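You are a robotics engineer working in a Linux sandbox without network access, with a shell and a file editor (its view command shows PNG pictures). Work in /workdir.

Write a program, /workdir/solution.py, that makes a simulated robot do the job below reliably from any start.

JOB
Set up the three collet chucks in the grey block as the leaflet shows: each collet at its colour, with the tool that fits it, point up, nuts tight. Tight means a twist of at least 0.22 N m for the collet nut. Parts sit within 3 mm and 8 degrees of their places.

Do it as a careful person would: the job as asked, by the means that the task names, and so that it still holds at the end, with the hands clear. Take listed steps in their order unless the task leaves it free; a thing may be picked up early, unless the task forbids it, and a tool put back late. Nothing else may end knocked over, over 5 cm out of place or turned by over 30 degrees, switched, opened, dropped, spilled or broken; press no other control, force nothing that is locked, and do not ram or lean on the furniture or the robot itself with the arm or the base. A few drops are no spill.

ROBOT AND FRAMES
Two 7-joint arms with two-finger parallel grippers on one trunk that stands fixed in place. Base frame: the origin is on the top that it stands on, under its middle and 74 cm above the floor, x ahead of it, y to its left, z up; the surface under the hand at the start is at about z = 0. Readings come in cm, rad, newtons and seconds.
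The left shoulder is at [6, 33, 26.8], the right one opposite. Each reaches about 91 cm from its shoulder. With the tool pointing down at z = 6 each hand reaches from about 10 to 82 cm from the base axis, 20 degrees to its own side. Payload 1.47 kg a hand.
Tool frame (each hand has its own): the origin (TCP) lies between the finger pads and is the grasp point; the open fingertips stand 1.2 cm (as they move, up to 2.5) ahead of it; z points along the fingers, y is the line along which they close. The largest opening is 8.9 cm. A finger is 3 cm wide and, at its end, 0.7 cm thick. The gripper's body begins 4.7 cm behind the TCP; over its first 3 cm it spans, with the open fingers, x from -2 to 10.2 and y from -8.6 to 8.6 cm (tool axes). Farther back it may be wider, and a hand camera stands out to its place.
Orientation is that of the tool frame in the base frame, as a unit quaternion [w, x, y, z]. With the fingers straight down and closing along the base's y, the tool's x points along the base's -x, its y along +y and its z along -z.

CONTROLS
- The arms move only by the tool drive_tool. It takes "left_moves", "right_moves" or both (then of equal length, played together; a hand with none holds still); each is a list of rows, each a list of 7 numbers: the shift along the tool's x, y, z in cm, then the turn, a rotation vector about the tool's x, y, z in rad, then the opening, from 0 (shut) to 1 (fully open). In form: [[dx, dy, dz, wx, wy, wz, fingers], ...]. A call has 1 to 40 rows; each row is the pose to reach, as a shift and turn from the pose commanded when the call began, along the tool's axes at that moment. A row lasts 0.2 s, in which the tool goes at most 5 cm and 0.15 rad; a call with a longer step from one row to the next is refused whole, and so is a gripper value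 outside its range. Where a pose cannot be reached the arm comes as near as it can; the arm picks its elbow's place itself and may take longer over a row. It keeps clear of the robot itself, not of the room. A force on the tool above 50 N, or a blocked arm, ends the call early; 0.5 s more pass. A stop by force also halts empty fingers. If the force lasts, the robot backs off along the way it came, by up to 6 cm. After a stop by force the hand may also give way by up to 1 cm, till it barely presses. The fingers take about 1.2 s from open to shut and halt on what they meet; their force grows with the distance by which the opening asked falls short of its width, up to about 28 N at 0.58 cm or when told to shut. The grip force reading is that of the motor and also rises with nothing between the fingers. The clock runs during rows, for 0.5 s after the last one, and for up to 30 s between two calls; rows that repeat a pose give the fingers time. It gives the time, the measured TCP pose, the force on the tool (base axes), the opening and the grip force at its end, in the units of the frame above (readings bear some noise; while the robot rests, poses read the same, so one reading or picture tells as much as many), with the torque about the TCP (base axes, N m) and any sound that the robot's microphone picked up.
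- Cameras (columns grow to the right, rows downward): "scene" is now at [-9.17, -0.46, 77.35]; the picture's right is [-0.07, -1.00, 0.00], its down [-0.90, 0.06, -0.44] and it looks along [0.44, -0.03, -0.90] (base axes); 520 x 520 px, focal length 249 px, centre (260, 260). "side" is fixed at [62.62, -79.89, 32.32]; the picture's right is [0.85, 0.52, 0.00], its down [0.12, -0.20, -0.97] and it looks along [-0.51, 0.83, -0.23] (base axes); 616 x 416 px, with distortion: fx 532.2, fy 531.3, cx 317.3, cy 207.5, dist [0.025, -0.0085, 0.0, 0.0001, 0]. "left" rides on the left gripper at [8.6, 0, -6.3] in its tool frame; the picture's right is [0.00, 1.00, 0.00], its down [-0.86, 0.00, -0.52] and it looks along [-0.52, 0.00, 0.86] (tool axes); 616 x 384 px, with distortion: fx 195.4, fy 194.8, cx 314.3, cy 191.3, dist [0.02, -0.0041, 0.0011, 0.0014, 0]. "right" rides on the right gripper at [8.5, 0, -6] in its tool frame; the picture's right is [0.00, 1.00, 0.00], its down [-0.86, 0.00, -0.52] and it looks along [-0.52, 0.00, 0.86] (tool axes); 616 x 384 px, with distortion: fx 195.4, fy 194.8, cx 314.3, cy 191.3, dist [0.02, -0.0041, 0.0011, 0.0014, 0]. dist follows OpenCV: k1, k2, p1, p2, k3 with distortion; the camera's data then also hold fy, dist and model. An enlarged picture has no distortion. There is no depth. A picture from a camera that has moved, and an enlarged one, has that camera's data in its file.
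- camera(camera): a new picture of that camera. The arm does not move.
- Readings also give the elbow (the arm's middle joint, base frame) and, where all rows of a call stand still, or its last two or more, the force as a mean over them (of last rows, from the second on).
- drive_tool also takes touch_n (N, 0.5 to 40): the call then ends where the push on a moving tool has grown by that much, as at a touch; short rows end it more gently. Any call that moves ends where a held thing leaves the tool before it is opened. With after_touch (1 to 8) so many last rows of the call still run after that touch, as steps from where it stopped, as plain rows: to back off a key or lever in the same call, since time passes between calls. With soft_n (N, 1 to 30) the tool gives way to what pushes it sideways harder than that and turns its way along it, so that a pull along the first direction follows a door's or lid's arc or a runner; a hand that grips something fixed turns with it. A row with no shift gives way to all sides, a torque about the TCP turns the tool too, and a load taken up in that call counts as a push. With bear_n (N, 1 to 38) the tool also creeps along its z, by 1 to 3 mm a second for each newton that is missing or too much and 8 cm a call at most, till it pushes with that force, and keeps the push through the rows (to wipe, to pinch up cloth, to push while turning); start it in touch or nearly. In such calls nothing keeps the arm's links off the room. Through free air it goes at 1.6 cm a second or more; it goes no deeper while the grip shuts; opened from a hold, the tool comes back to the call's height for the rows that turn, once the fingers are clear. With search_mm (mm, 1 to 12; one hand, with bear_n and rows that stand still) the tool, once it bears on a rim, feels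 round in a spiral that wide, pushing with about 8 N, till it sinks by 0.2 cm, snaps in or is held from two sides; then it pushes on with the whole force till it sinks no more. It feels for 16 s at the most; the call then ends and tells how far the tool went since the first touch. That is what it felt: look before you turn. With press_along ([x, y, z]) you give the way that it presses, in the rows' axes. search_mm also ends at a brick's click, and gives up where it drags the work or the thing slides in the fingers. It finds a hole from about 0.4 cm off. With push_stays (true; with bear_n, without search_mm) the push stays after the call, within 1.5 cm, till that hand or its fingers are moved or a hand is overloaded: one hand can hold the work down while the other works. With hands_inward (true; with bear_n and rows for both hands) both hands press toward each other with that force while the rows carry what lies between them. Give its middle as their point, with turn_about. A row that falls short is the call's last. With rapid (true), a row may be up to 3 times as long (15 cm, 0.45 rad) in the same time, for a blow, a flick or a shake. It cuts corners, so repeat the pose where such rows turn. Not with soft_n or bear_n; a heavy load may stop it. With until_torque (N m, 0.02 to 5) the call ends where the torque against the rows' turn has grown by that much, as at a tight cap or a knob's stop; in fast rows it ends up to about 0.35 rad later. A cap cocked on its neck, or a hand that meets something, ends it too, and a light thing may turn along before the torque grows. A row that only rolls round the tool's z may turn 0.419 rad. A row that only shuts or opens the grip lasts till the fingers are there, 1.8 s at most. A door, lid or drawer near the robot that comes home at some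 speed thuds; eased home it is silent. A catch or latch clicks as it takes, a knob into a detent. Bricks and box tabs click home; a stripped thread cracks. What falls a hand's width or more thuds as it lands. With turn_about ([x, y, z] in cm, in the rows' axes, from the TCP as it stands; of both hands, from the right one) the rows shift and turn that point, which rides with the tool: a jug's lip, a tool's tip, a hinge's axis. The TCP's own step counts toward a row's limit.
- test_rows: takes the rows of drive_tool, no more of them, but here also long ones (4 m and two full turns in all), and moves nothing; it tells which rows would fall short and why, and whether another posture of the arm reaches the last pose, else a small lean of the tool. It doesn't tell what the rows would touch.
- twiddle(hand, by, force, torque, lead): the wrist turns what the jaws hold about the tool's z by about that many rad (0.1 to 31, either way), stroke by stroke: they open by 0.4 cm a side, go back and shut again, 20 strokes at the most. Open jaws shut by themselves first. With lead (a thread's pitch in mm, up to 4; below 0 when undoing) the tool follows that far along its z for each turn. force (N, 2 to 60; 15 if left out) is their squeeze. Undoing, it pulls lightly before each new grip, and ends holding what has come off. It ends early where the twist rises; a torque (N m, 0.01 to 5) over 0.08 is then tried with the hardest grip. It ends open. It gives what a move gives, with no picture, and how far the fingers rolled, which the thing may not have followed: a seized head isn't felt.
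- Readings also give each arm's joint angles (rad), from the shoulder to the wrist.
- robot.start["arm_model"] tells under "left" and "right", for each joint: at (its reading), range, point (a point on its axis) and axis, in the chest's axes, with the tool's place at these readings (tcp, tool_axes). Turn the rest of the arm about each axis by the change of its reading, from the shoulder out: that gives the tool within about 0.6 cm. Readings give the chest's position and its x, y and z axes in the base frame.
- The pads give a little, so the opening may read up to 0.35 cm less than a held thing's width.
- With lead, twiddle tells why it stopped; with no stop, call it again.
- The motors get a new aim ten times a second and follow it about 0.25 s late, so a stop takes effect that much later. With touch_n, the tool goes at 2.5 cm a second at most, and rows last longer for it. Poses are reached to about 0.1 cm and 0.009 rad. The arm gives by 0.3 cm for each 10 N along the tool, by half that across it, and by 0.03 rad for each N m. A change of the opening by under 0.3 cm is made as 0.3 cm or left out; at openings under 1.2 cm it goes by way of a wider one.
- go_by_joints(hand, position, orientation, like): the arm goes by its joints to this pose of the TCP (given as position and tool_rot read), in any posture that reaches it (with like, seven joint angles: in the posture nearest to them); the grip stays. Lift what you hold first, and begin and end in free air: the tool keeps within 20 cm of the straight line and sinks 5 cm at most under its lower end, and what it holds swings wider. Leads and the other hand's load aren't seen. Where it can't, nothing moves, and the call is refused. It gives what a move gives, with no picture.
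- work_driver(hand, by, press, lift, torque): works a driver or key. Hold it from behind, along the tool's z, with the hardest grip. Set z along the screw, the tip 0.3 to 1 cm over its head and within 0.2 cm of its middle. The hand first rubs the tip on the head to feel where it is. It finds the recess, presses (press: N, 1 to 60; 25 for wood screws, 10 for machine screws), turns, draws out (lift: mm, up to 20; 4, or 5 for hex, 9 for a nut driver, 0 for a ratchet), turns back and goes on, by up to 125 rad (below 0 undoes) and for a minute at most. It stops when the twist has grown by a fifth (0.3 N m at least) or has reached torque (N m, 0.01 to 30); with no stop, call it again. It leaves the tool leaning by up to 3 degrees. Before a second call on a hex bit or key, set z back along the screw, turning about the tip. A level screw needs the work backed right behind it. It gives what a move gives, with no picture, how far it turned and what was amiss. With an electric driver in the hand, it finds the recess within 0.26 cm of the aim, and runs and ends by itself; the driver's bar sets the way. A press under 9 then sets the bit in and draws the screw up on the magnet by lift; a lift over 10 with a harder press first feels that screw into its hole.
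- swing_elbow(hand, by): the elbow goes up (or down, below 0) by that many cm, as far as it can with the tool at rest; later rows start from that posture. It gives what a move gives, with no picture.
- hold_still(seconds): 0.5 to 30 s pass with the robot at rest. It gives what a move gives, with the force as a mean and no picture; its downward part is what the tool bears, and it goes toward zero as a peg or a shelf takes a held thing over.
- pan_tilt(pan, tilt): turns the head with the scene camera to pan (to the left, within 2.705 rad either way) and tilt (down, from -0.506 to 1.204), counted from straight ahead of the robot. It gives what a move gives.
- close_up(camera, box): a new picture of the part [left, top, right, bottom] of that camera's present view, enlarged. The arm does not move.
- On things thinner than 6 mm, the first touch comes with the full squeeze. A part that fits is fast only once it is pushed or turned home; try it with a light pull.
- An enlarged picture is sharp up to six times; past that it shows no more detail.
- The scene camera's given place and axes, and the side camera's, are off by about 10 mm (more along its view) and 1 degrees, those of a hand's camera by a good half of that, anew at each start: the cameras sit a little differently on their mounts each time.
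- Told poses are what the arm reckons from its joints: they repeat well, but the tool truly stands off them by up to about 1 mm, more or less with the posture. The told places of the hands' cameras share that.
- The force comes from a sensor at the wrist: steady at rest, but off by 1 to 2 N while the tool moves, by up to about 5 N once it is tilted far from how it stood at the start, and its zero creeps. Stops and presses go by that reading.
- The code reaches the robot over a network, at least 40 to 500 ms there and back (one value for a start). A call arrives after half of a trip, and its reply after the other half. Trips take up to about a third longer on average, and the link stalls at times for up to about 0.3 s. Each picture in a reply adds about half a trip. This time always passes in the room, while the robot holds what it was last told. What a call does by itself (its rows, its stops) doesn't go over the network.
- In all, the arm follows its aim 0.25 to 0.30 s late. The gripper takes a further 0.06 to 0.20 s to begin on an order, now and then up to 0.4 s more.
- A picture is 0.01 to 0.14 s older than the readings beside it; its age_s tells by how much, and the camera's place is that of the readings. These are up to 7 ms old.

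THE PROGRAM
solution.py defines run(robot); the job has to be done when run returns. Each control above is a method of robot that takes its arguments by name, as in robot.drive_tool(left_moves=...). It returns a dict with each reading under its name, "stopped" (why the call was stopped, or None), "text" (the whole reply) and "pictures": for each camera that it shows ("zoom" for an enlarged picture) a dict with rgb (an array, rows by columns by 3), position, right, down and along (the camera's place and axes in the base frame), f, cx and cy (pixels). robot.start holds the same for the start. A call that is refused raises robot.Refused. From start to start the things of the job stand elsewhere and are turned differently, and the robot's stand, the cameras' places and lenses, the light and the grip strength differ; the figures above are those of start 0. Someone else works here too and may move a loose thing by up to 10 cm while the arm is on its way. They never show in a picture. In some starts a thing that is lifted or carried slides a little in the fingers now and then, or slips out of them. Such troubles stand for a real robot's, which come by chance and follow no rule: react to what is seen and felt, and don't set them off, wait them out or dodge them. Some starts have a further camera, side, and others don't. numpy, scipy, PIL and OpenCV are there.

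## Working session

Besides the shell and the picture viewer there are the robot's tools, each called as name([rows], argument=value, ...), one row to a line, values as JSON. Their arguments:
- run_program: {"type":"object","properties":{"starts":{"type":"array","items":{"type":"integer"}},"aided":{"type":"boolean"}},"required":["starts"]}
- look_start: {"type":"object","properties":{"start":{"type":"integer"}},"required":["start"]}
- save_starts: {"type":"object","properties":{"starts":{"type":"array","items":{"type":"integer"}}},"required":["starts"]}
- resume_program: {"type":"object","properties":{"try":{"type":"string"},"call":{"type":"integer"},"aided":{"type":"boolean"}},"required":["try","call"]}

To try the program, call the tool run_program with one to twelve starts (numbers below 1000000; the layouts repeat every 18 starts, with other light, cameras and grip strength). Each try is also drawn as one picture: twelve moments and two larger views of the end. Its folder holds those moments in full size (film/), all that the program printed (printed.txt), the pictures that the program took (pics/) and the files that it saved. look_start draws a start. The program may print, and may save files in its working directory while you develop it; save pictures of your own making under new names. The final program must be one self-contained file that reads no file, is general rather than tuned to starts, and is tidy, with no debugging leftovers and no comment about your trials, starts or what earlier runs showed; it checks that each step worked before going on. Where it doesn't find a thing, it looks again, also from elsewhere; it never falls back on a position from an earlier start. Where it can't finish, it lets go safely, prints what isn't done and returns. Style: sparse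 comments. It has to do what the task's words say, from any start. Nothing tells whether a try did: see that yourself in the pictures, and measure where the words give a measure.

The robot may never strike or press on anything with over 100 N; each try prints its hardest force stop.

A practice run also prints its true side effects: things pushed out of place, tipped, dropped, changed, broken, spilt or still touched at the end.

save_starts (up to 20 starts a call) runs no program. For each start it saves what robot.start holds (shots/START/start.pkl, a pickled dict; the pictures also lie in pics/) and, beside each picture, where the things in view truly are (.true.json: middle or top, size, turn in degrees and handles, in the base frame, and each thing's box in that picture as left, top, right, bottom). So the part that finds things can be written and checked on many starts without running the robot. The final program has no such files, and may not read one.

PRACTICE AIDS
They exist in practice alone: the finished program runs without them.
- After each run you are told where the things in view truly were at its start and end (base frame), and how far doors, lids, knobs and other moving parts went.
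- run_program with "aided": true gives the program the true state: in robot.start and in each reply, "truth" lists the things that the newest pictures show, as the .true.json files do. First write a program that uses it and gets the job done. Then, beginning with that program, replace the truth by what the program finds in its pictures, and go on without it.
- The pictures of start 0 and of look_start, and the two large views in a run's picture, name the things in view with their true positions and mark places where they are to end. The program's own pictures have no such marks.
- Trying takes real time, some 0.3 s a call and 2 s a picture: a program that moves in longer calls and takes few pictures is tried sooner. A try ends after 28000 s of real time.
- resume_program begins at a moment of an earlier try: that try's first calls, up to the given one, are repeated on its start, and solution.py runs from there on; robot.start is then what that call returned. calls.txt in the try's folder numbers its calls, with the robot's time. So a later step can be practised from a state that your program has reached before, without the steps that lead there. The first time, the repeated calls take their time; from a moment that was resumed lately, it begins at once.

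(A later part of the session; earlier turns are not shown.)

```bash
cd /workdir && sed -n 268,410p src/h_job.py
```

```text
            if done():
                break
            away = norm((GRID - (world.centre if wide else near))[..., :2], axis=-1) / (48 if wide else 20)
            odds = unseen * world.on_bench(GRID) / (1 + away ** 2) ** 2
            point = GRID.reshape(-1, 3)[cv2.GaussianBlur(odds, (0, 0), 3, borderType=cv2.BORDER_CONSTANT).argmax()]
            view = self.look(point, 42 if wide else 36, 22 if wide else 17, next(self.slants) if k > 2 else 0)
            unseen *= np.where(norm(GRID - point, axis=-1) < 14, 0.5, 1)
            if view:
                world.observe(view)
                clear = np.where(world.backdrop(view) == TABLE, view.likeness[TABLE], ~view.blocked)
                clear = cv2.blur(clear.astype(np.float32), (25, 25))
                uv = view.project(GRID + 2 * Z)
                aside = norm((GRID - view.T[:3, 3])[..., :2], axis=-1)
                plain = view.inside(uv, 20) & (lookup(clear, uv) > 0.8) & (aside < 36)
                unseen *= np.where(plain, np.where(aside < 6, 0.3, 0.06), 1)
                self.bare[plain & world.on_bench(GRID)] = 1
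        return done()

    def seat_pose(self, socket, z):
        base = socket.stack.T if socket.stack else self.world.every(BLOCK)[0].T @ pose((0, socket.y, 0))
        return shifted(base, Z * z)

    def locate(self, socket, view):
        """Fits what the socket's next part goes into, and trusts the picture across its rays only."""
        target, frame = socket.stack or self.world.every(BLOCK)[0], self.seat_pose(socket, 0)
        masks = self.world.masks(view, target)
        T, support = fit_pose(view, target.shape, [target.T], frame, (0.3, 0.3, 0, 0, 0, 0.02, 0), 0.45, masks)
        if support > 0.45:
            mouth = frame[:3, 3] + Z * apply(target.T, target.shape.corners)[:, 2].max()
            shift, ray = apply(T @ inverse(target.T), mouth) - mouth, unit(mouth - view.T[:3, 3])
            target.T, target.error = shifted(T, -(ray @ shift) * ray * (1, 1, 0)), 0.1

    # -- taking up and setting down

    def candidates(self, socket):
        """The parts that could go into the socket next, the one to take first at the front."""
        seat = self.seat_pose(socket, 0)[:3, 3]
        things = [t for t in self.world.every(socket.part.shape) if t.holder is socket or t.holder not in self.sockets]
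        return sorted(things, key=lambda t: (t.holder is not socket, t.upright, norm(t.middle - seat)))

    def approach(self, socket):
        """Brings a hand over a part that the socket needs next. Gives the part and the route down to it."""
        world, shape, seat = self.world, socket.part.shape, self.seat_pose(socket, 0)[:3, 3]
        if not self.search(lambda: self.candidates(socket), world.last_seen.get(shape, seat), 18):
            world.doubted, socket.vain_searches = [], socket.vain_searches + 1
            world.expect_in_rack(shape, True)
            raise Trouble(f"the {shape.name} was not found")
        things = self.candidates(socket)
        hopeful = [t for t in things if sum(norm((G[:3, 3] - t.middle)[:2]) < 5 for G in self.failed_grips) < 4]
        for cramped, direct, thing in itertools.product((False, True), (True, False), hopeful):
            near = self.obstacles(thing)
            routes = [route.dearer(2 * sum(norm(route.poses[1] - G) < 1 for G in self.failed_grips))
                      for route in grip_routes(thing, cramped) if hand_gap(route.poses[1], near, route.width) > 0]

            def onward(plan):
                grip = inverse(plan.route.poses[1]) @ thing.T
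                stance = Stance(plan.route.poses[0], plan.q, plan.route.tag.width, shape.balls(grip))
                ends = (self.seat_routes(socket, grip, stance.width) if direct else
                        self.rest_routes(socket, thing, grip, stance.width))
                plans = Planner(self.hand, stance, self.airspace(thing), near).plans(ends, batch=6, effort=7)
                return next((plan.cost for plan in plans), np.inf)

            for hand in self.hands_for(thing.middle, seat) if routes else []:
                self.employ(hand, thing.middle)
                route = hand.go(routes, self.airspace(), near, onward)
                if route:
                    hand.set_gap(route.width)
                    return thing, route
        self.failed_grips = []
        for thing in things:
            if thing.error > 0.2:
                self.look_closely(thing)
            elif thing in world.things and thing.holder is not socket and not self.drag(thing):
                world.forget(thing)
        raise Trouble(f"the {shape.name} could not be gripped where it was")

    def look_closely(self, thing):
        view = self.look(thing.middle, 21, 11)
        if view:
            self.world.observe(view)
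        thing.error = 0.2

    def drag(self, thing):
        """Draws a low part out of a cramped place with the fingertips. Tells whether it did."""
        near = self.obstacles(thing)
        low = np.ptp(apply(thing.T, thing.shape.corners)[:, 2]) < 6
        for hand in self.hands_for(thing.middle) if low else []:
            self.employ(hand, thing.middle)
            route = hand.go(drag_routes(thing, near + self.stands), self.airspace(), near)
            if route:
                _, start, end = route.poses
                pull = (end - start)[:3, 3]
                hand.set_gap(0)
                hand.feel(shifted(start, 1.5 * Z), shifted(start, -0.5 * Z), step=0.35, touch=3)
                touched = abs(hand.aim[2, 3] - start[2, 3]) < 0.4
                if touched:
                    hand.drive(between(hand.aim, shifted(hand.aim, pull), 0.35, 1), bear_n=5, press_along=hand.downward)
                    thing.T, thing.error = shifted(thing.T, pull), 2
                self.rise()
                self.look_closely(thing)
                return touched
        return False

    def pick(self, socket):
        """Takes up the socket's next part."""
        thing, route = self.approach(socket)
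        hand, world, shape, hold = self.hand, self.world, thing.shape, route.tag
        G, planned = route.poses[1], thing.T
        if thing.holder is not socket:
            world.observe(hand.camera.take(around(thing.middle, 10)))
            thing = min(self.candidates(socket), key=lambda t: norm(t.middle - thing.middle), default=None)
            G = self.regripped(G, planned, thing)
        self.failed_grips.append(G)
        way = (route.poses[0] - route.poses[1])[:3, 3]
        self.way_up = way = way / way[2]
        above = way * max(0, apply(thing.T, shape.corners)[:, 2].max() + 2 - lowest_point(G, route.width))
        if not hand.feel(shifted(G, way * (hand.aim[2, 3] - G[2, 3])), shifted(G, above)):
            raise Trouble(f"something is in the way to the {shape.name}")
        if thing.holder is not socket:
            planned = thing.T
            view = hand.camera.take(around(thing.middle, shape.span + 1))
            fitted = thing.holder or thing
            if world.refine(fitted, view, 0.35) < 0.5 and world.refine(fitted, view, 0.7) < 0.45:
                world.forget(fitted)
                raise Trouble(f"the {shape.name} is not where it was")
            if shape is CHUCK and not thing.upright:
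                thing.T = spun_to_slots(view, thing.T)
            G = self.regripped(G, planned, thing)
        flat = shape in TOOLS and not thing.upright
        hand.feel(shifted(G, above), shifted(G, -0.35 * flat * Z), step=0.35, touch=3)
        if hand.aim[2, 3] > G[2, 3] + 0.3:
            raise Trouble(f"the fingers met something at the {shape.name}")

        hand.set_gap(0)
        world.expect_in_rack(shape, False)
        if not -0.45 < hand.width - hold.width < 0.3:
            hand.set_gap(route.width + 1)
            world.forget(thing)
            raise Trouble(f"the fingers did not close on the {shape.name}")
        grip = inverse(hand.T) @ thing.T
        centre = apply(grip, Z * np.mean(hold.span))
        hand.hold(thing, shifted(turned(grip, swing(grip[:3, 2], unit(grip[:3, 2] * (1, 0, 1))), centre), -Y * centre[1]))
        self.taken_from, self.failed_grips = hand.aim, []
```

```bash
cd /workdir && cat src/c_hand.py
```

```text
# ---------------------------------------------------------------- planning an arm's moves

EMPTY = np.zeros((0, 4))
Stance = namedtuple("Stance", "T q width load")  # load: balls that cover what is held, in the tool frame
Plan = namedtuple("Plan", "cost route way q")  # way: the poses that lead to the route (None: by joints); q: the posture there


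class Route:
    """Tool poses to follow with the fingers that wide, the cost of choosing them, and whatever the caller wants back."""

    def __init__(self, cost, poses, width=OPENING, tag=None):
        self.cost, self.poses, self.width, self.tag = cost, poses, width, tag

    def dearer(self, by):
        return Route(self.cost + by, self.poses, self.width, self.tag)

    def steps(self, n=4):
        out = [self.poses[0]]
        for A, B in zip(self.poses, self.poses[1:]):
            shift, spin = B[:3, 3] - A[:3, 3], rotvec(A[:3, :3].T @ B[:3, :3])
            out += [pose(A[:3, 3] + shift * k / n, A[:3, :3] @ rot(spin * k / n)) for k in range(1, n + 1)]
        return np.array(out)


def place_balls(T, balls):
    return np.einsum("...ij,kj->...ki", T[..., :3, :3], balls[:, :3]) + T[..., None, :3, 3]


def lowest_point(T, width, load=EMPTY):
    balls = np.vstack([gripper_balls(width), load])
    return (place_balls(T, balls)[..., 2] - balls[:, 3]).min(-1)


def hand_gap(T, solids, width, load=EMPTY):
    """Room to spare round a hand at poses T; the bulky parts ask for more than the fingertips."""
    balls = gripper_balls(width)
    balls[:, 3] += np.where(balls[:, 3] < 0.6, 0, np.where(balls[:, 3] < 1.5, 0.2, 0.5))
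    balls = np.vstack([balls, load])
    centres = place_balls(T, balls)
    return np.minimum(clearance(centres, balls[:, 3], solids), (centres[..., 2] - balls[:, 3]).min(-1))


class Planner:
    """Finds ways from a stance to routes. solids are avoided on the way there, near along the route itself."""

    def __init__(self, hand, stance, solids, near):
        self.chain, self.stance, self.solids, self.near = hand.chain, stance, solids, near
        self.robot_parts = POLE + hand.other.body()

    def gap(self, T):
        return hand_gap(T, self.solids, self.stance.width, self.stance.load)

    def self_gap(self, T, width):
        balls = gripper_balls(width)
        return clearance(place_balls(T, balls), balls[:, 3], self.chain.column + self.robot_parts)

    def arm_gap(self, q, solids):
        """Room to spare round the arm's links."""
        chain = self.chain
        centres, radii = chain.balls(q), chain.radii
        room = clearance(centres[:, 1:], radii[1:], solids + self.robot_parts)
        room = np.minimum(room, (centres[..., 2] - radii).min(1))
        own = clearance(centres[:, 5:], radii[5:], chain.column)
        balls = gripper_balls(OPENING)[-5:]
        hand = np.concatenate([place_balls(chain.tools(q), balls), centres[:, 7:]], 1)
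        gaps = norm(hand[:, :, None] - centres[:, None, :3], axis=-1) - radii[:3]
        fold = (gaps - np.concatenate([balls[:, 3], radii[7:]])[:, None]).min((1, 2))
        return np.minimum(np.minimum(room, own), fold + 2) - 1.5

    def follow(self, q, paths):
        """The postures that the arm takes along paths (n, steps, 4, 4), and which paths it keeps to."""
        postures, kept = [], np.ones(len(q), bool)
        least = min(0.06, self.chain.margin(self.stance.q) - 0.02)
        for k in range(paths.shape[1]):
            after, miss = self.chain.solve(q, paths[:, k], 3)
            kept &= (miss < 0.4) & (np.abs(after - q).max(1) < 0.7) & (self.chain.margin(after) > least)
            q = after
            postures.append(q)
        return np.stack(postures, 1), kept

    def posture_cost(self, Q):
        """Cost of postures (n, steps, 7) along routes; infinite where the arm has no room."""
        gap = self.arm_gap(Q.reshape(-1, 7), self.near).reshape(Q.shape[:2]).min(1)
        elbow = self.chain.balls(Q[:, -1])[:, 3, 2]
        return (np.where(gap > 0, 0.2 * np.maximum(0, 4 - gap), np.inf) + 0.02 * np.maximum(0, 50 - elbow)
                + 4 * np.maximum(0, 0.5 - self.chain.margin(Q).min(1))
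                + 2 * np.maximum(0, 0.5 - np.abs(Q[..., 5]).min(1)) + 4 * (Q[:, -1, 5] < 0))

    def arc(self, B, long_way, rise, steep):
        """Round the arm's base to B, higher by rise; a steep arc goes straight up first and straight down last."""
        A, base = self.stance.T, self.chain.base
        a, b = A[:3, 3] - base, B[:3, 3] - base
        spin = wrap(bearing(B[:3, 1]) - bearing(A[:3, 1]))
        spin -= long_way * 2 * np.pi * np.sign(spin)
        tilt = rotvec(A[:3, :3].T @ rot(-spin * Z) @ B[:3, :3])
        t = np.linspace(0, 1, 33)[1:, None]
        s = ramp(t, 1 / 8, 7 / 8) if steep else t
        azimuth = bearing(a) + s * (bearing(b) - bearing(a))
        radius = np.hypot(*a[:2]) * (1 - s) + np.hypot(*b[:2]) * s
        radius += np.maximum(0, 27 - radius) * np.sin(np.pi * s) * min(1, norm(a - b) / 25)
        level = a[2] + s * (b[2] - a[2])
        level += np.maximum(0, min(a[2], b[2]) + rise - level) * np.minimum(1, (8 if steep else 3) * np.minimum(t, 1 - t))
        path = np.tile(np.eye(4), (len(s), 1, 1))
        path[:, :3, :3] = rot(s * spin * Z) @ A[:3, :3] @ rot(s * tilt)
        path[:, :3, 3] = base + np.hstack([radius * np.cos(azimuth), radius * np.sin(azimuth), level])
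        return path

    def roomy(self, path):
        """Tells whether the hand has room all along a path; near a tight end, less will do."""
        path = np.concatenate([[self.stance.T], path])
        away = norm(path - path[[0, -1], None], axis=(2, 3))
        return all((gap > np.minimum(least, (gap[[0, -1], None] - 0.15 + 0.1 * away).min(0))).all()
                   for gap, least in ((self.gap(path), 1.2), (self.self_gap(path, self.stance.width), 2.0)))

    def straight_plans(self, routes):
        """Ways to the routes that keep the arm's posture."""
        start, tried = self.stance, []
        for route, long_way in itertools.product(routes, (0, 1)):
            for rise, steep in (0, 0), (3, 0), (3, 1), (7, 0), (7, 1), (12, 0), (12, 1), (20, 1), (30, 1):
                path = self.arc(route.poses[0], long_way, rise, steep)
                if self.roomy(path):
                    tried.append((route, path, 0.01 * rise))
                    break
        if not tried:
            return []
        paths = np.array([np.concatenate([path, route.steps()]) for route, path, _ in tried])
        Q, kept = self.follow(np.tile(start.q, (len(tried), 1)), paths)
        plans, least = [], min(0, self.arm_gap(start.q[None], self.solids)[0] - 0.3)
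        for k in np.flatnonzero(kept):
            route, path, cost = tried[k]
            transit = Q[k, :len(path)]
            if self.arm_gap(transit, self.solids).min() > least:
                cost += route.cost + self.posture_cost(Q[k, None, len(path):])[0] + 0.1 * np.abs(np.diff(transit, axis=0)).sum()
                plans.append(Plan(cost, route, path, transit[-1]))
        return plans

    def joint_plans(self, routes):
        """Postures from which the routes can be followed."""
        start = self.stance.q
        seeds = [np.vstack([start, self.chain.seeds(route.poses[-1])]) for route in routes]
        which = np.repeat(np.arange(len(routes)), len(seeds[0]))
        paths = np.array([route.steps()[::-1] for route in routes])[which]
        q, miss = self.chain.solve(np.vstack(seeds), paths[:, 0], 30)
        good = np.flatnonzero((miss < 0.1) & (self.chain.margin(q) > 0.06))
        if not len(good):
            return []
        Q, kept = self.follow(q[good], paths[good])
        cost = self.posture_cost(Q[:, ::-1]) + 0.1 * np.abs(Q[:, -1] - start).sum(1) + np.where(kept, 0.3, np.inf)
        plans = []
        for k, route in enumerate(routes):
            mine, taken = np.flatnonzero(which[good] == k), []
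            for j in mine[np.argsort(cost[mine])]:
                if len(taken) < 2 and all(norm(Q[j, -1] - other) > 0.6 for other in taken):
                    taken.append(Q[j, -1])
                    plans.append(Plan(route.cost + cost[j], route, None, Q[j, -1]))
        return plans

    def joint_way(self, goal):
        """Postures that lead to the goal posture through free air."""
        def gap(q):
            T = self.chain.tools(q)
            return np.min([self.gap(T) - 1.5, self.self_gap(T, self.stance.width) - 2.2, self.arm_gap(q, self.solids)], 0)

        def free(a, b):
            way = np.linspace(a, b, 3 + int(np.abs(b - a).max() / 0.07))
            leeway = [min(0, g) - 0.3 + 4 * np.abs(way - end).max(1) for g, end in zip(end_gaps, ends)]
            return (gap(way) > np.minimum(0.5, np.minimum(*leeway))).all()

        start = self.stance.q
        ends = np.array([start, goal])
        end_gaps = gap(ends)
        if free(start, goal):
            return [goal]
        for rise in (6, 14, 24):
            a, b = self.chain.solve(ends, np.array([shifted(T, Z * rise) for T in self.chain.tools(ends)]), 15)[0]
            if free(a, b) and free(start, a) and free(b, goal):
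                return [a, b, goal]
        rng = np.random.default_rng(0)
        for spread in (0.3, 0.6, 1.0, 1.4):
            vias = start + rng.uniform(0.2, 0.8, (80, 1)) * (goal - start) + rng.normal(0, spread, (80, 7))
            vias = vias[self.chain.margin(vias) > 0.15]
            vias = vias[gap(vias) > 2] if len(vias) else vias
            for via in sorted(vias, key=lambda v: norm(v - start) + norm(v - goal))[:15]:
                if free(start, via) and free(via, goal):
                    return [via, goal]
        return None

    def screen(self, routes):
        """The routes on which the hand itself has room, the cheapest first."""
        kept = []
        for width in {route.width for route in routes}:
            alike = [route for route in routes if route.width == width]
            steps = np.array([route.steps(2) for route in alike])
            room, own = hand_gap(steps, self.near, width).min(1), self.self_gap(steps, width).min(1)
            kept += [route.dearer(1.5 * max(0, 0.8 - r) + 1.5 * max(0, 3.2 - o))
                     for route, r, o in zip(alike, room, own) if r > 0.08 and o > 1.6]
        return sorted(kept, key=lambda route: route.cost)

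    def plans(self, routes, sequel=None, batch=16, effort=200):
        """Plans for the routes, the cheapest first. sequel(plan) is the cost of what has to follow a plan."""
        routes, fresh, rated = self.screen(routes)[:10 * batch], [], []
        for spent in range(effort):
            fresh.sort(key=lambda plan: plan.cost)
            rated.sort(key=lambda plan: plan.cost)
            hopes = [routes[0].cost + 1.5 if routes else np.inf, fresh[0].cost if fresh else np.inf,
                     rated[0].cost - 0.3 - 0.1 * spent if rated else np.inf]
            if min(hopes) == np.inf:
                return
            if hopes[2] == min(hopes):
                yield rated.pop(0)
            elif hopes[1] == min(hopes):
                plan = fresh.pop(0)
                rated.append(plan._replace(cost=plan.cost + (sequel(plan) if sequel else 0)))
            else:
                first, routes = routes[:batch], routes[batch:]
                loaded = len(self.stance.load)
                fresh += self.straight_plans(first) if loaded else self.straight_plans(first[:6]) + self.joint_plans(first)


def paced(start, path, step=3.5, turn=0.13):
    """Rows of an even pace along a path, starting gently and ending at rest."""
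    fine = [T for A, B in zip([start] + list(path), path) for T in between(A, B, step / 4, turn / 4)]
    rows, last = [], start
    for T, following in zip(fine, fine[1:]):
        off = inverse(last) @ following
        ease = min(1.0, 0.4 + 0.3 * len(rows))
        if norm(off[:3, 3]) > ease * step or norm(rotvec(off[:3, :3])) > ease * turn:
            rows.append(T)
            last = T
    return rows + [path[-1]] * 3


# ---------------------------------------------------------------- moving a hand

class Lost(Trouble):
    """A part has left the fingers."""

    def __init__(self, thing):
        super().__init__(f"the {thing.shape.name} slipped out of the fingers")
        self.thing = thing


class Hand:
    """One arm. aim is its commanded pose; held is the thing in its fingers, at pose grip in the tool frame."""

    def __init__(self, robot, name, readings):
        start = robot.start
        self.robot, self.name, self.readings = robot, name, readings
        self.chain = Chain(start["arm_model"][name], pose(start["chest position"], np.transpose(start["chest axes"])))
        self.other, self.held, self.grip, self.grasp = None, None, None, 0.0
        self.aim, self.opening = self.T, min(1.0, self.width / OPENING)
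        self.camera = Camera(self)

    @property
    def T(self):
        w, x, y, z = self.readings[self.name + "_tool_rot"]
        return pose(self.readings[self.name + "_position"], Rotation.from_quat([x, y, z, w]).as_matrix())

    q = property(lambda self: np.array(self.readings[self.name + "_joint angles"], float))
    width = property(lambda self: self.readings[self.name + "_width"])
    load = property(lambda self: self.held.shape.balls(self.grip) if self.held else EMPTY)
    downward = property(lambda self: (-self.aim[2, :3]).tolist())
    stance = property(lambda self: Stance(self.aim, self.q, self.width, self.load))

    def call(self, control, /, **arguments):
        reply = getattr(self.robot, control)(**arguments)
        self.readings.update(reply)
        if self.held:
            self.held.T = self.T @ self.grip
            if "left the tool" in (reply["stopped"] or ""):
                self.aim = self.T
                self.readings.update(self.robot.drive_tool(**{self.name + "_moves": self.rows([self.aim] * 4)}))
            if self.width < 0.5 * self.grasp:
                self.aim = self.T
                raise Lost(self.disown())
        return reply

    def hold(self, thing, grip):
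        self.held, self.grip, self.grasp = thing, grip, self.width
        thing.T, thing.holder = self.T @ grip, self

    def disown(self):
        thing, self.held = self.held, None
        thing.holder = None
        return thing

    def rows(self, poses):
        back = inverse(self.aim)
        return [[*map(float, D[:3, 3]), *map(float, rotvec(D[:3, :3])), float(self.opening)]
                for D in (back @ T for T in poses)]

    def drive(self, poses, **options):
        """Plays the poses as rows. Tells whether the hand got to the last one."""
        while poses:
            count = next((k for k, T in enumerate(poses[:40])
                          if k and norm(rotvec(self.aim[:3, :3].T @ T[:3, :3])) > 2.4), 40)
            part, poses = poses[:count], poses[count:]
            reply = self.call("drive_tool", **{self.name + "_moves": self.rows(part)}, **options)
            off = inverse(part[-1]) @ self.T
            arrived = not reply["stopped"] and norm(off[:3, 3]) < 0.6 and norm(rotvec(off[:3, :3])) < 0.05
            exact = arrived and norm(off[:3, 3]) < 0.15 and "bear_n" not in options
            self.aim = part[-1] @ pose(0.2 * off[:3, 3], rot(0.2 * rotvec(off[:3, :3]))) if exact else self.T
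            if reply["stopped"] and not options and "left the tool" not in reply["stopped"]:
                raise Trouble(f"the {self.name} hand was stopped on its way")
            if not arrived:
                return False
        return True

    def feel(self, *goals, step=0.45, touch=4.0):
        """Goes from goal to goal until the hand touches something. Tells whether it got all the way."""
        poses = [T for A, B in zip((self.aim,) + goals, goals) for T in between(A, B, step, 0.05)]
        return self.drive(poses + [goals[-1]] * 2, touch_n=touch)

    def set_gap(self, width):
        self.opening = float(np.clip(width / OPENING, 0, 1))
        self.drive([self.aim] * 3)

    def rest(self, seconds=0.5):
        self.call("hold_still", seconds=seconds)

    def test(self, poses):
        keep = np.unique(np.linspace(0, len(poses) - 1, min(len(poses), 20)).round().astype(int))
        return self.robot.test_rows(**{self.name + "_moves": self.rows([poses[k] for k in keep])})["text"]

    def in_reach(self, poses):
        return not poses or "every row is in reach" in self.test(poses)

    def arm(self, links=8):
        centres = self.chain.balls(self.q[None])[0]
        return self.chain.column + [Solid.ball(c, r + 1) for c, r in zip(centres[:links], self.chain.radii)]

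    def body(self):
        """This arm and hand as solids for the other one to keep clear of."""
        balls = gripper_balls(self.width)
        balls = np.vstack([balls[balls[:, 3] > 1.1], [0, 0, 0, max(3.0, self.width / 2 + 1.5)]])
        return self.arm(None) + [Solid.ball(apply(self.T, ball[:3]), ball[3] + 1) for ball in balls]

    def go_by_joints(self, way, goal):
        postures = [q for a, b in zip([self.q] + way, way) for q in np.linspace(a, b, 2 + int(np.abs(b - a)[:6].max() / 1.1))[1:]]
        for q, target in zip(postures, list(self.chain.tools(np.array(postures)))[:-1] + [goal]):
            x, y, z, w = Rotation.from_matrix(target[:3, :3]).as_quat()
            try:
                reply = self.call("go_by_joints", hand=self.name, position=target[:3, 3].tolist(),
                                  orientation=[float(v) for v in (w, x, y, z)], like=q.tolist())
            except self.robot.Refused:
                return False
            if reply["stopped"] or norm(self.T[:3, 3] - target[:3, 3]) > 0.5:
                self.aim = self.T
                raise Trouble(f"the {self.name} arm was stopped on its way")
            self.aim = target
        self.rest()
        return True

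    def carry_out(self, plan, planner):
        """Tells whether the hand has come to the start of the plan's route and can follow it."""
        first, *rest = plan.route.poses
        if plan.way is not None:
            return self.in_reach([*plan.way, *rest]) and self.drive(paced(self.aim, plan.way))
        if rest and "no clear posture" in self.test(rest[-1:]):
            return False
        way = planner.joint_way(plan.q)
        return bool(way) and self.go_by_joints(way, first) and self.in_reach(rest)

    def go(self, routes, solids, near=None, sequel=None):
        """Moves to the first pose of the best route that can be followed. Gives that route, or None."""
        for _ in range(5):
            origin = self.stance
            planner = Planner(self, origin, solids, near or solids)
            for plan in itertools.islice(planner.plans(routes, sequel), 40):
                if self.carry_out(plan, planner):
                    return plan.route
                if plan.way is None:
                    routes = [route for route in routes if route.poses is not plan.route.poses]
                if np.abs(self.q - origin.q).max() > 0.02:
                    break
            else:
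                break
        return None
```

```bash
cd /workdir && cat src/g_world.py; cat src/a_geom.py
```

```text
# ---------------------------------------------------------------- keeping track of the things

class Thing:
    """A shape at pose T, known to about error cm. It rests on the table unless it has a holder."""

    def __init__(self, shape, T, error=0.1, holder=None, merit=0.0):
        self.shape, self.T, self.error, self.holder = shape, T, error, holder
        self.merit, self.support = merit, 0.0

    middle = property(lambda self: apply(self.T, self.shape.middle))
    axis = property(lambda self: self.T[:3, 2])
    upright = property(lambda self: self.T[2, 2] > 0.9)

    def solids(self, doubt=1.0):
        return [Solid(self.T @ T, half, min(self.error, doubt)) for T, half in self.shape.bulk]


def stances(shape, view, spot, floor):
    """Groups of poses in which a shape can rest at that height with its key material at that pixel, and their odds."""
    def placed(turn):
        T = shape.settled(pose(turn=turn), floor) if shape.round else pose(turn=turn)
        anchor = apply(T, shape.anchor)
        return shifted(T, view.at_height(spot, anchor[2]) - anchor)

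    if not shape.round:
        yaws = range(0, 180, 6) if shape.key == WOOD else range(-40, 41, 5)
        return [(1, [placed(rot(Z * rad(yaw))) for yaw in yaws])]
    lean = rot(Y * rad(80 if shape is CHUCK else 90))
    groups = [(0.95 if shape is CHUCK else 0.8, [placed(rot(Z * rad(half + yaw)) @ lean) for yaw in range(0, 180, 15)])
              for half in (0, 180)]
    groups.append((0.8 if shape in TOOLS else 1, [placed(rot(Z * rad(yaw))) for yaw in range(0, 180, 15 if shape is CHUCK else 180)]))
    return groups + ([(0.8, [placed(rot(X * np.pi))])] if shape is NUT or shape in COLLETS else [])


class World:
    def __init__(self):
        self.things, self.in_rack, self.fallen = [], list(TOOLS), set()
        self.confirmed, self.earlier, self.doubted, self.last_seen = [], [], [], {}
        self.due = {shape: shape.count for shape in [BLOCK, LEAFLET, CARRIER, RACK, CHUCK, NUT] + COLLETS + TOOLS}

    def every(self, shape):
        return [thing for thing in self.things if thing.shape is shape]

    def missing(self, shape):
        return len(self.every(shape)) < self.due[shape]

    def expect_in_rack(self, shape, there):
        self.in_rack = [tool for tool in TOOLS if (there if tool is shape else tool in self.in_rack)]

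    def forget(self, thing):
        self.things = [t for t in self.things if thing not in (t, t.holder)]
        self.doubted.append(thing)
        self.last_seen[thing.shape] = thing.middle

    def solids(self, *left_out):
        return [solid for thing in self.things if thing not in left_out for solid in thing.solids()]

    @property
    def centre(self):
        """The middle of the work: the grey block, once it has been found."""
        return next((block.T[:3, 3] for block in self.every(BLOCK)), np.array([28.0, -8, 0]))

    def on_bench(self, points):
        return (np.abs(points - self.centre - 6 * X)[..., :2] < (40.5, 68)).all(-1)

    def backdrop(self, view, *left_out):
        """The material that each pixel should show without those things."""
        image = np.where(self.on_bench(view.ground), TABLE, UNKNOWN).astype(np.uint8)
        things = [thing for thing in self.things if thing not in left_out]
        for thing in sorted(things, key=lambda t: (t.shape.round, -norm(t.middle - view.T[:3, 3]))):
            if thing.shape in (BLOCK, LEAFLET):
                rim = thing.shape.paint(np.zeros_like(image), view, thing.T, 1)
                image[cv2.dilate(rim, np.ones((7, 7))) > 0] = UNKNOWN if thing.shape is LEAFLET else SLATE
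            if thing.shape is not LEAFLET:
                thing.shape.paint(image, view, thing.T)
        image[view.blocked] = UNKNOWN
        return image

    def masks(self, view, thing):
        """What lies behind the thing in this picture, and what hides it."""
        eye = view.T[:3, 3]
        sight = np.linspace(eye, thing.middle, 20)
        hidden = view.covered([s for s in view.robot if s.distance(sight).min() < thing.shape.span + 1]).astype(np.uint8)
        for other in self.things:
            if other is not thing and other.shape.round and norm(other.middle - eye) < norm(thing.middle - eye):
                other.shape.paint(hidden, view, other.T, 1)
        return self.backdrop(view, thing), cv2.dilate(hidden, np.ones((5, 5))) > 0

    def berth(self, shape, T):
        """The height that a thing there rests on, and how much of its length is sunk in a hole."""
        for stand in self.things if shape.round else []:
            x, y, _ = apply(inverse(stand.T) @ T, shape.middle)
            half_x, half_y, top = TOPS.get(stand.shape, (0, 0, 0))
            if abs(x) < half_x and abs(y) < half_y:
                if T[2, 2] > 0.9 and stand.shape is CARRIER and shape is CHUCK:
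                    return 0.6, 4.8
                if T[2, 2] > 0.9 and stand.shape is RACK and shape in TOOLS and np.hypot(x, wrap(y, RACK_PITCH)) < 0.5:
                    return 0.5, 2.5
                return top * (shape in self.fallen), 0.0
        return 0.0, 0.0

    def floors(self, shape, view, spot):
        """The heights that a thing seen at that pixel may rest on; one that has fallen may lie on top of another."""
        return [0.0] + [TOPS[t.shape][2] for t in self.things if shape in self.fallen and t.shape in TOPS
                        and clearance(view.at_height(spot, TOPS[t.shape][2] + shape.span)[None], 0, t.solids(), 9) < 2 * shape.span]

    def refine(self, thing, view, reach):
        """Fits a resting thing's pose to the picture's edges. Gives the share of its outline that they bear out."""
        shape, start, middle = thing.shape, thing.T, thing.middle
        lying = abs(start[2, 2]) < 0.9
        floor, sunk = self.berth(shape, start)
        across = unit(np.cross(Z, thing.axis))

        def moved(p):
            T = shifted(turned(turned(start, thing.axis * p[4], middle), Z * p[2] + across * p[3], middle), (p[0], p[1], 0))
            return shape.settled(T, floor) if shape.round else T

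        spread = (1, 1, 0.2 * (lying or shape is CHUCK or not shape.round), *[0.15 * (lying and shape is CHUCK)] * 2)
        shown = LYING_CHUCK if lying and shape is CHUCK else shape.cut(sunk)
        p, support = fit(view, shown, moved, spread, reach, self.masks(view, thing))
        thing.T = point_forward(view, shape, moved(p)) if lying and shape in TOOLS else moved(p)
        for other in self.things:
            if other.holder is thing:
                other.T = thing.T @ inverse(start) @ other.T
        return support

    def register(self, view):
        """Makes a picture and the grey block agree; the less certain one gives way more."""
        for block in self.every(BLOCK):
            known, error = block.T, view.error_at(block.middle)
            if view.inside(view.project(block.middle)) and self.refine(block, view, 0.3 + error + block.error) > 0.5:
                weight = block.error ** 2 / (block.error ** 2 + error ** 2)
                turn, eye = swing(known[:3, 0], block.T[:3, 0]), view.T[:3, 3]
                known = turned(shifted(known, weight * (block.T - known)[:3, 3]), weight * turn, block.middle)
                block.error = min(block.error, max(0.8 * error, np.sqrt(weight) * error))
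                view.T = turned(view.T, swing(unit(block.middle - eye), unit(apply(known, BLOCK.middle) - eye)), eye)
            block.T = known

    def observe(self, view):
        """Brings what is known up to date with a picture. Things seen better than before are found afresh."""
        self.register(view)
        self.confirmed, self.earlier = [], []
        for thing in [t for t in self.things if not t.holder and t.shape is not BLOCK]:
            if not view.inside(view.project(thing.middle), -view.scale(thing.middle) * thing.shape.span / 2):
                continue
            error = view.error_at(thing.middle)
            match = Evidence(view, self.backdrop(view, thing)).match(thing.shape, [thing.T], 0.3 + error + thing.error)
            if match.seen > (0.45 if thing.shape is LEAFLET else 0.85):
                if match.share < 0.15 and match.bare > 0.5:
                    self.things.remove(thing)
                    self.last_seen[thing.shape] = thing.middle
                elif match.share < 0.3 or error < 0.8 * thing.error or norm(match.T - thing.T) > 0.5 + error + thing.error:
                    self.things.remove(thing)
                    self.earlier.append(thing)
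                else:
                    self.confirmed.append(thing)
        for shapes in ([BLOCK], [LEAFLET], [CARRIER, RACK], [NUT, CHUCK, TOOLS[2]], *([s] for s in COLLETS + TOOLS[:2])):
            self.discover(view, shapes)
            for thing in [t for t in self.earlier if t.shape in shapes]:
                if self.missing(thing.shape) and all(norm(t.middle - thing.middle) > thing.shape.radius
                                                     for t in self.things if t.shape in shapes):
                    self.things.append(thing)
            if RACK in shapes:
                self.stock_rack(view)

    def stock_rack(self, view):
        """Puts the tools that have not been taken yet in the drill block's holes."""
        rack = next((thing for thing in self.confirmed if thing.shape is RACK), None)
        if not rack or not self.in_rack:
            return
        holes = [rack.T @ pose((0, k * RACK_PITCH, 0.5)) for k in (-1, 0, 1)]
        earlier = [thing for thing in self.things if thing.shape in self.in_rack]
        self.things = [thing for thing in self.things if thing not in earlier]
        evidence = Evidence(view, self.backdrop(view))
        shares = {shape: np.array([evidence.match(shape, [T], 0.2).share for T in holes]) for shape in self.in_rack + [BORE]}
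        for tool in earlier:
            shares[tool.shape] += [0.6 * tool.merit * (norm((tool.T - T)[:3, 3]) < 2) for T in holes]
        order = max(itertools.permutations(range(3)),
                    key=lambda holes: sum(shares[shape][k] for shape, k in zip(self.in_rack + [BORE] * 2, holes)))
        for shape, k in zip(self.in_rack, order):
            if shape in self.fallen and shares[BORE][k] > max(0.3, shares[shape][k]):
                self.expect_in_rack(shape, False)
            else:
                self.things.append(Thing(shape, holes[k], rack.error, rack, shares[shape][k]))

    def discover(self, view, shapes):
        """Adds the things of these shapes (with one key material) that the picture shows and that were not expected."""
        missing = [s for s in shapes if self.missing(s) and s not in self.in_rack]
        shapes = [s for s in shapes if s in missing or self.due[s] and s not in TOOLS + [BLOCK, LEAFLET]]
        if not shapes:
            return
        evidence = Evidence(view, self.backdrop(view))
        for spot in evidence.spots(shapes[0], 4 + 3 * len(shapes), 0.07 if missing else 0.3):
            thing = self.explain(view, evidence, shapes, spot)
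            if thing and sum(t.shape is thing.shape and norm(t.middle - thing.middle) < 2.5 for t in self.doubted) < 2:
                if not self.missing(thing.shape):
                    stale = [t for t in self.every(thing.shape) if t not in self.confirmed and not t.holder]
                    if not stale or thing.support < 0.7:
                        continue
                    self.things.remove(min(stale, key=lambda t: norm(t.middle - thing.middle)))
                self.things.append(thing)
                self.confirmed.append(thing)
                evidence = Evidence(view, self.backdrop(view))

    def has_room(self, thing):
        """Tells whether a thing can be there, given those that are sure; chucks and tools may stand in their stands."""
        def nested(a, b):
            return a.upright and (a.shape is CHUCK and b.shape is CARRIER or a.shape in self.in_rack and b.shape is RACK)

        sure = [t for t in self.things if t in self.confirmed or t.holder or t.shape in (BLOCK, LEAFLET)]
        solids = [solid for t in sure if not (nested(t, thing) or nested(thing, t)) for solid in t.solids(0)]
        return clearance(thing.middle + np.outer((-0.3, 0, 0.3), thing.axis * thing.shape.length), 0, solids) > 0

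    def explain(self, view, evidence, shapes, spot):
        """The thing that best accounts for what the picture shows at that spot, if any does."""
        matches = []
        for shape in shapes:
            again = [(1.05, [t.T]) for t in self.earlier if t.shape is shape
                     and norm(view.project(apply(t.T, shape.anchor)) - spot) < 0.5 * shape.span * view.scale(t.middle)]
            for odds, poses in sum((stances(shape, view, spot, floor) for floor in self.floors(shape, view, spot)), again):
                match = evidence.match(shape, poses, 0.3 * shape.span + 0.4 * np.ptp(shape.keyed, axis=0).max())
                if match.share > 0.1:
                    T = shape.settled(match.T, self.berth(shape, match.T)[0]) if shape.round else match.T
                    match = evidence.match(shape, [T], 0.15 * shape.span)
                    if match.share > 0.25 and match.seen > (0.25 if shape is LEAFLET else 0.75):
                        matches.append((odds, match))
        best, top = None, max([odds * match.gain for odds, match in matches], default=0)
        for odds, match in matches:
            if odds * match.gain < 0.65 * top:
                continue
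            shape = match.shape
            thing = Thing(shape, match.T, view.error_at(apply(match.T, shape.middle)) + 0.5 * (1 - match.seen))
            thing.support = self.refine(thing, view, 0.12 * shape.span)
            thing.merit = odds * match.gain * thing.support
            least = 0.45 if shape.round else 0.35 if shape is LEAFLET else 0.57
            plain = thing.support > least and thing.support + min(match.share, 0.8) - match.clutter > 0.8
            if plain and self.has_room(thing) and (best is None or thing.merit > best.merit):
                best = thing
        return best
"""Sets up the three collet chucks in the grey block: chucks, collets, tools, nuts (cm, rad, N)."""
import itertools
from collections import deque, namedtuple

import cv2
import numpy as np
from scipy.ndimage import gaussian_filter1d
from scipy.spatial.transform import Rotation


class Trouble(Exception):
    """A step did not work out."""


# ---------------------------------------------------------------- poses and solids

X, Y, Z = np.eye(3)
rad = np.radians
norm = np.linalg.norm


def unit(v):
    return v / np.maximum(norm(v, axis=-1, keepdims=True), 1e-9)


def wrap(angle, period=2 * np.pi):
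    return (angle + period / 2) % period - period / 2


def rot(vector):
    return Rotation.from_rotvec(vector).as_matrix()


def rotvec(matrix):
    return Rotation.from_matrix(matrix).as_rotvec()


def pose(at=(0, 0, 0), turn=np.eye(3)):
    T = np.eye(4)
    T[:3, :3], T[:3, 3] = turn, at
    return T


def inverse(T):
    return pose(-T[:3, 3] @ T[:3, :3], T[:3, :3].T)


def apply(T, points):
    return np.asarray(points, float) @ T[:3, :3].T + T[:3, 3]


def shifted(T, by):
    return pose(T[:3, 3] + by, T[:3, :3])


def turned(T, vector, about):
    R = rot(vector)
    return pose(about + R @ (T[:3, 3] - about), R @ T[:3, :3])


def swing(a, b):
    """The shortest rotation vector that takes direction a to direction b."""
    normal = np.cross(a, b)
    return (unit(normal) if norm(normal) > 1e-6 else unit(np.cross(a, X + 2 * Y))) * np.arctan2(norm(normal), a @ b)


def angle_between(a, b):
    return np.arccos(np.clip(unit(a) @ unit(b), -1, 1))


def bearing(v):
    return np.arctan2(v[1], v[0])


def heading(angle):
    return np.array([np.cos(angle), np.sin(angle), 0])


def facing(yaw, pitch=0):
    """Fingers down, the camera looking towards yaw; a positive pitch raises the camera's side."""
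    return rot(Z * yaw) @ np.diag([-1.0, 1, -1]) @ rot(Y * pitch)


def between(A, B, step, turn):
    """Poses along the straight way from A (left out) to B."""
    shift, spin = B[:3, 3] - A[:3, 3], rotvec(A[:3, :3].T @ B[:3, :3])
    n = max(1, int(np.ceil(max(norm(shift) / step, norm(spin) / turn))))
    return [pose(A[:3, 3] + shift * k / n, A[:3, :3] @ rot(spin * k / n)) for k in range(1, n + 1)]


SPHERE = np.array([np.sqrt(1 - z * z) * heading(2.4 * k) + z * Z for k, z in enumerate(np.linspace(-0.99, 0.99, 80))])


def around(point, radius):
    return point + radius * SPHERE


class Solid:
    """A box (three half sizes) or a cylinder (radius, half length) to keep clear of."""

    def __init__(self, T, half, slack=0.0):
        self.T, self.back, self.half, self.slack = T, inverse(T), np.array(half, float), slack

    @classmethod
    def rod(cls, a, b, radius, slack=0.0):
        a, b = np.array(a, float), np.array(b, float)
        return cls(pose((a + b) / 2, rot(swing(Z, unit(b - a)))), (radius, norm(b - a) / 2), slack)

    @classmethod
    def ball(cls, centre, radius):
        return cls(pose(centre), (0, 0, 0), radius)

    def corners(self):
        core = np.sign(SPHERE) * self.half if len(self.half) == 3 else np.column_stack(
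            [unit(SPHERE[:, :2]) * self.half[0], np.clip(1.6 * SPHERE[:, 2], -1, 1) * self.half[1]])
        return apply(self.T, core + self.slack * SPHERE)

    def distance(self, points):
        p = np.abs(apply(self.back, points))
        if len(self.half) == 2:
            p = np.stack([np.hypot(p[..., 0], p[..., 1]), p[..., 2]], -1)
        p -= self.half
        return norm(np.maximum(p, 0), axis=-1) + np.minimum(p.max(-1), 0) - self.slack


def clearance(centres, radii, solids, sight=5):
    """The smallest gap between balls (..., n, 3) and the solids, for each leading index; exact up to sight."""
    gap = np.full(centres.shape[:-2], 20.0)
    flat = centres.reshape(-1, 3)
    sizes = np.broadcast_to(radii, centres.shape[:-1]).ravel()
    for solid in solids:
        near = np.flatnonzero(norm(flat - solid.T[:3, 3], axis=1) - sizes < norm(solid.half) + solid.slack + sight)
        if len(near):
            gaps = np.full(len(flat), 20.0)
            gaps[near] = solid.distance(flat[near]) - sizes[near]
            gap = np.minimum(gap, gaps.reshape(centres.shape[:-1]).min(-1))
    return gap
```

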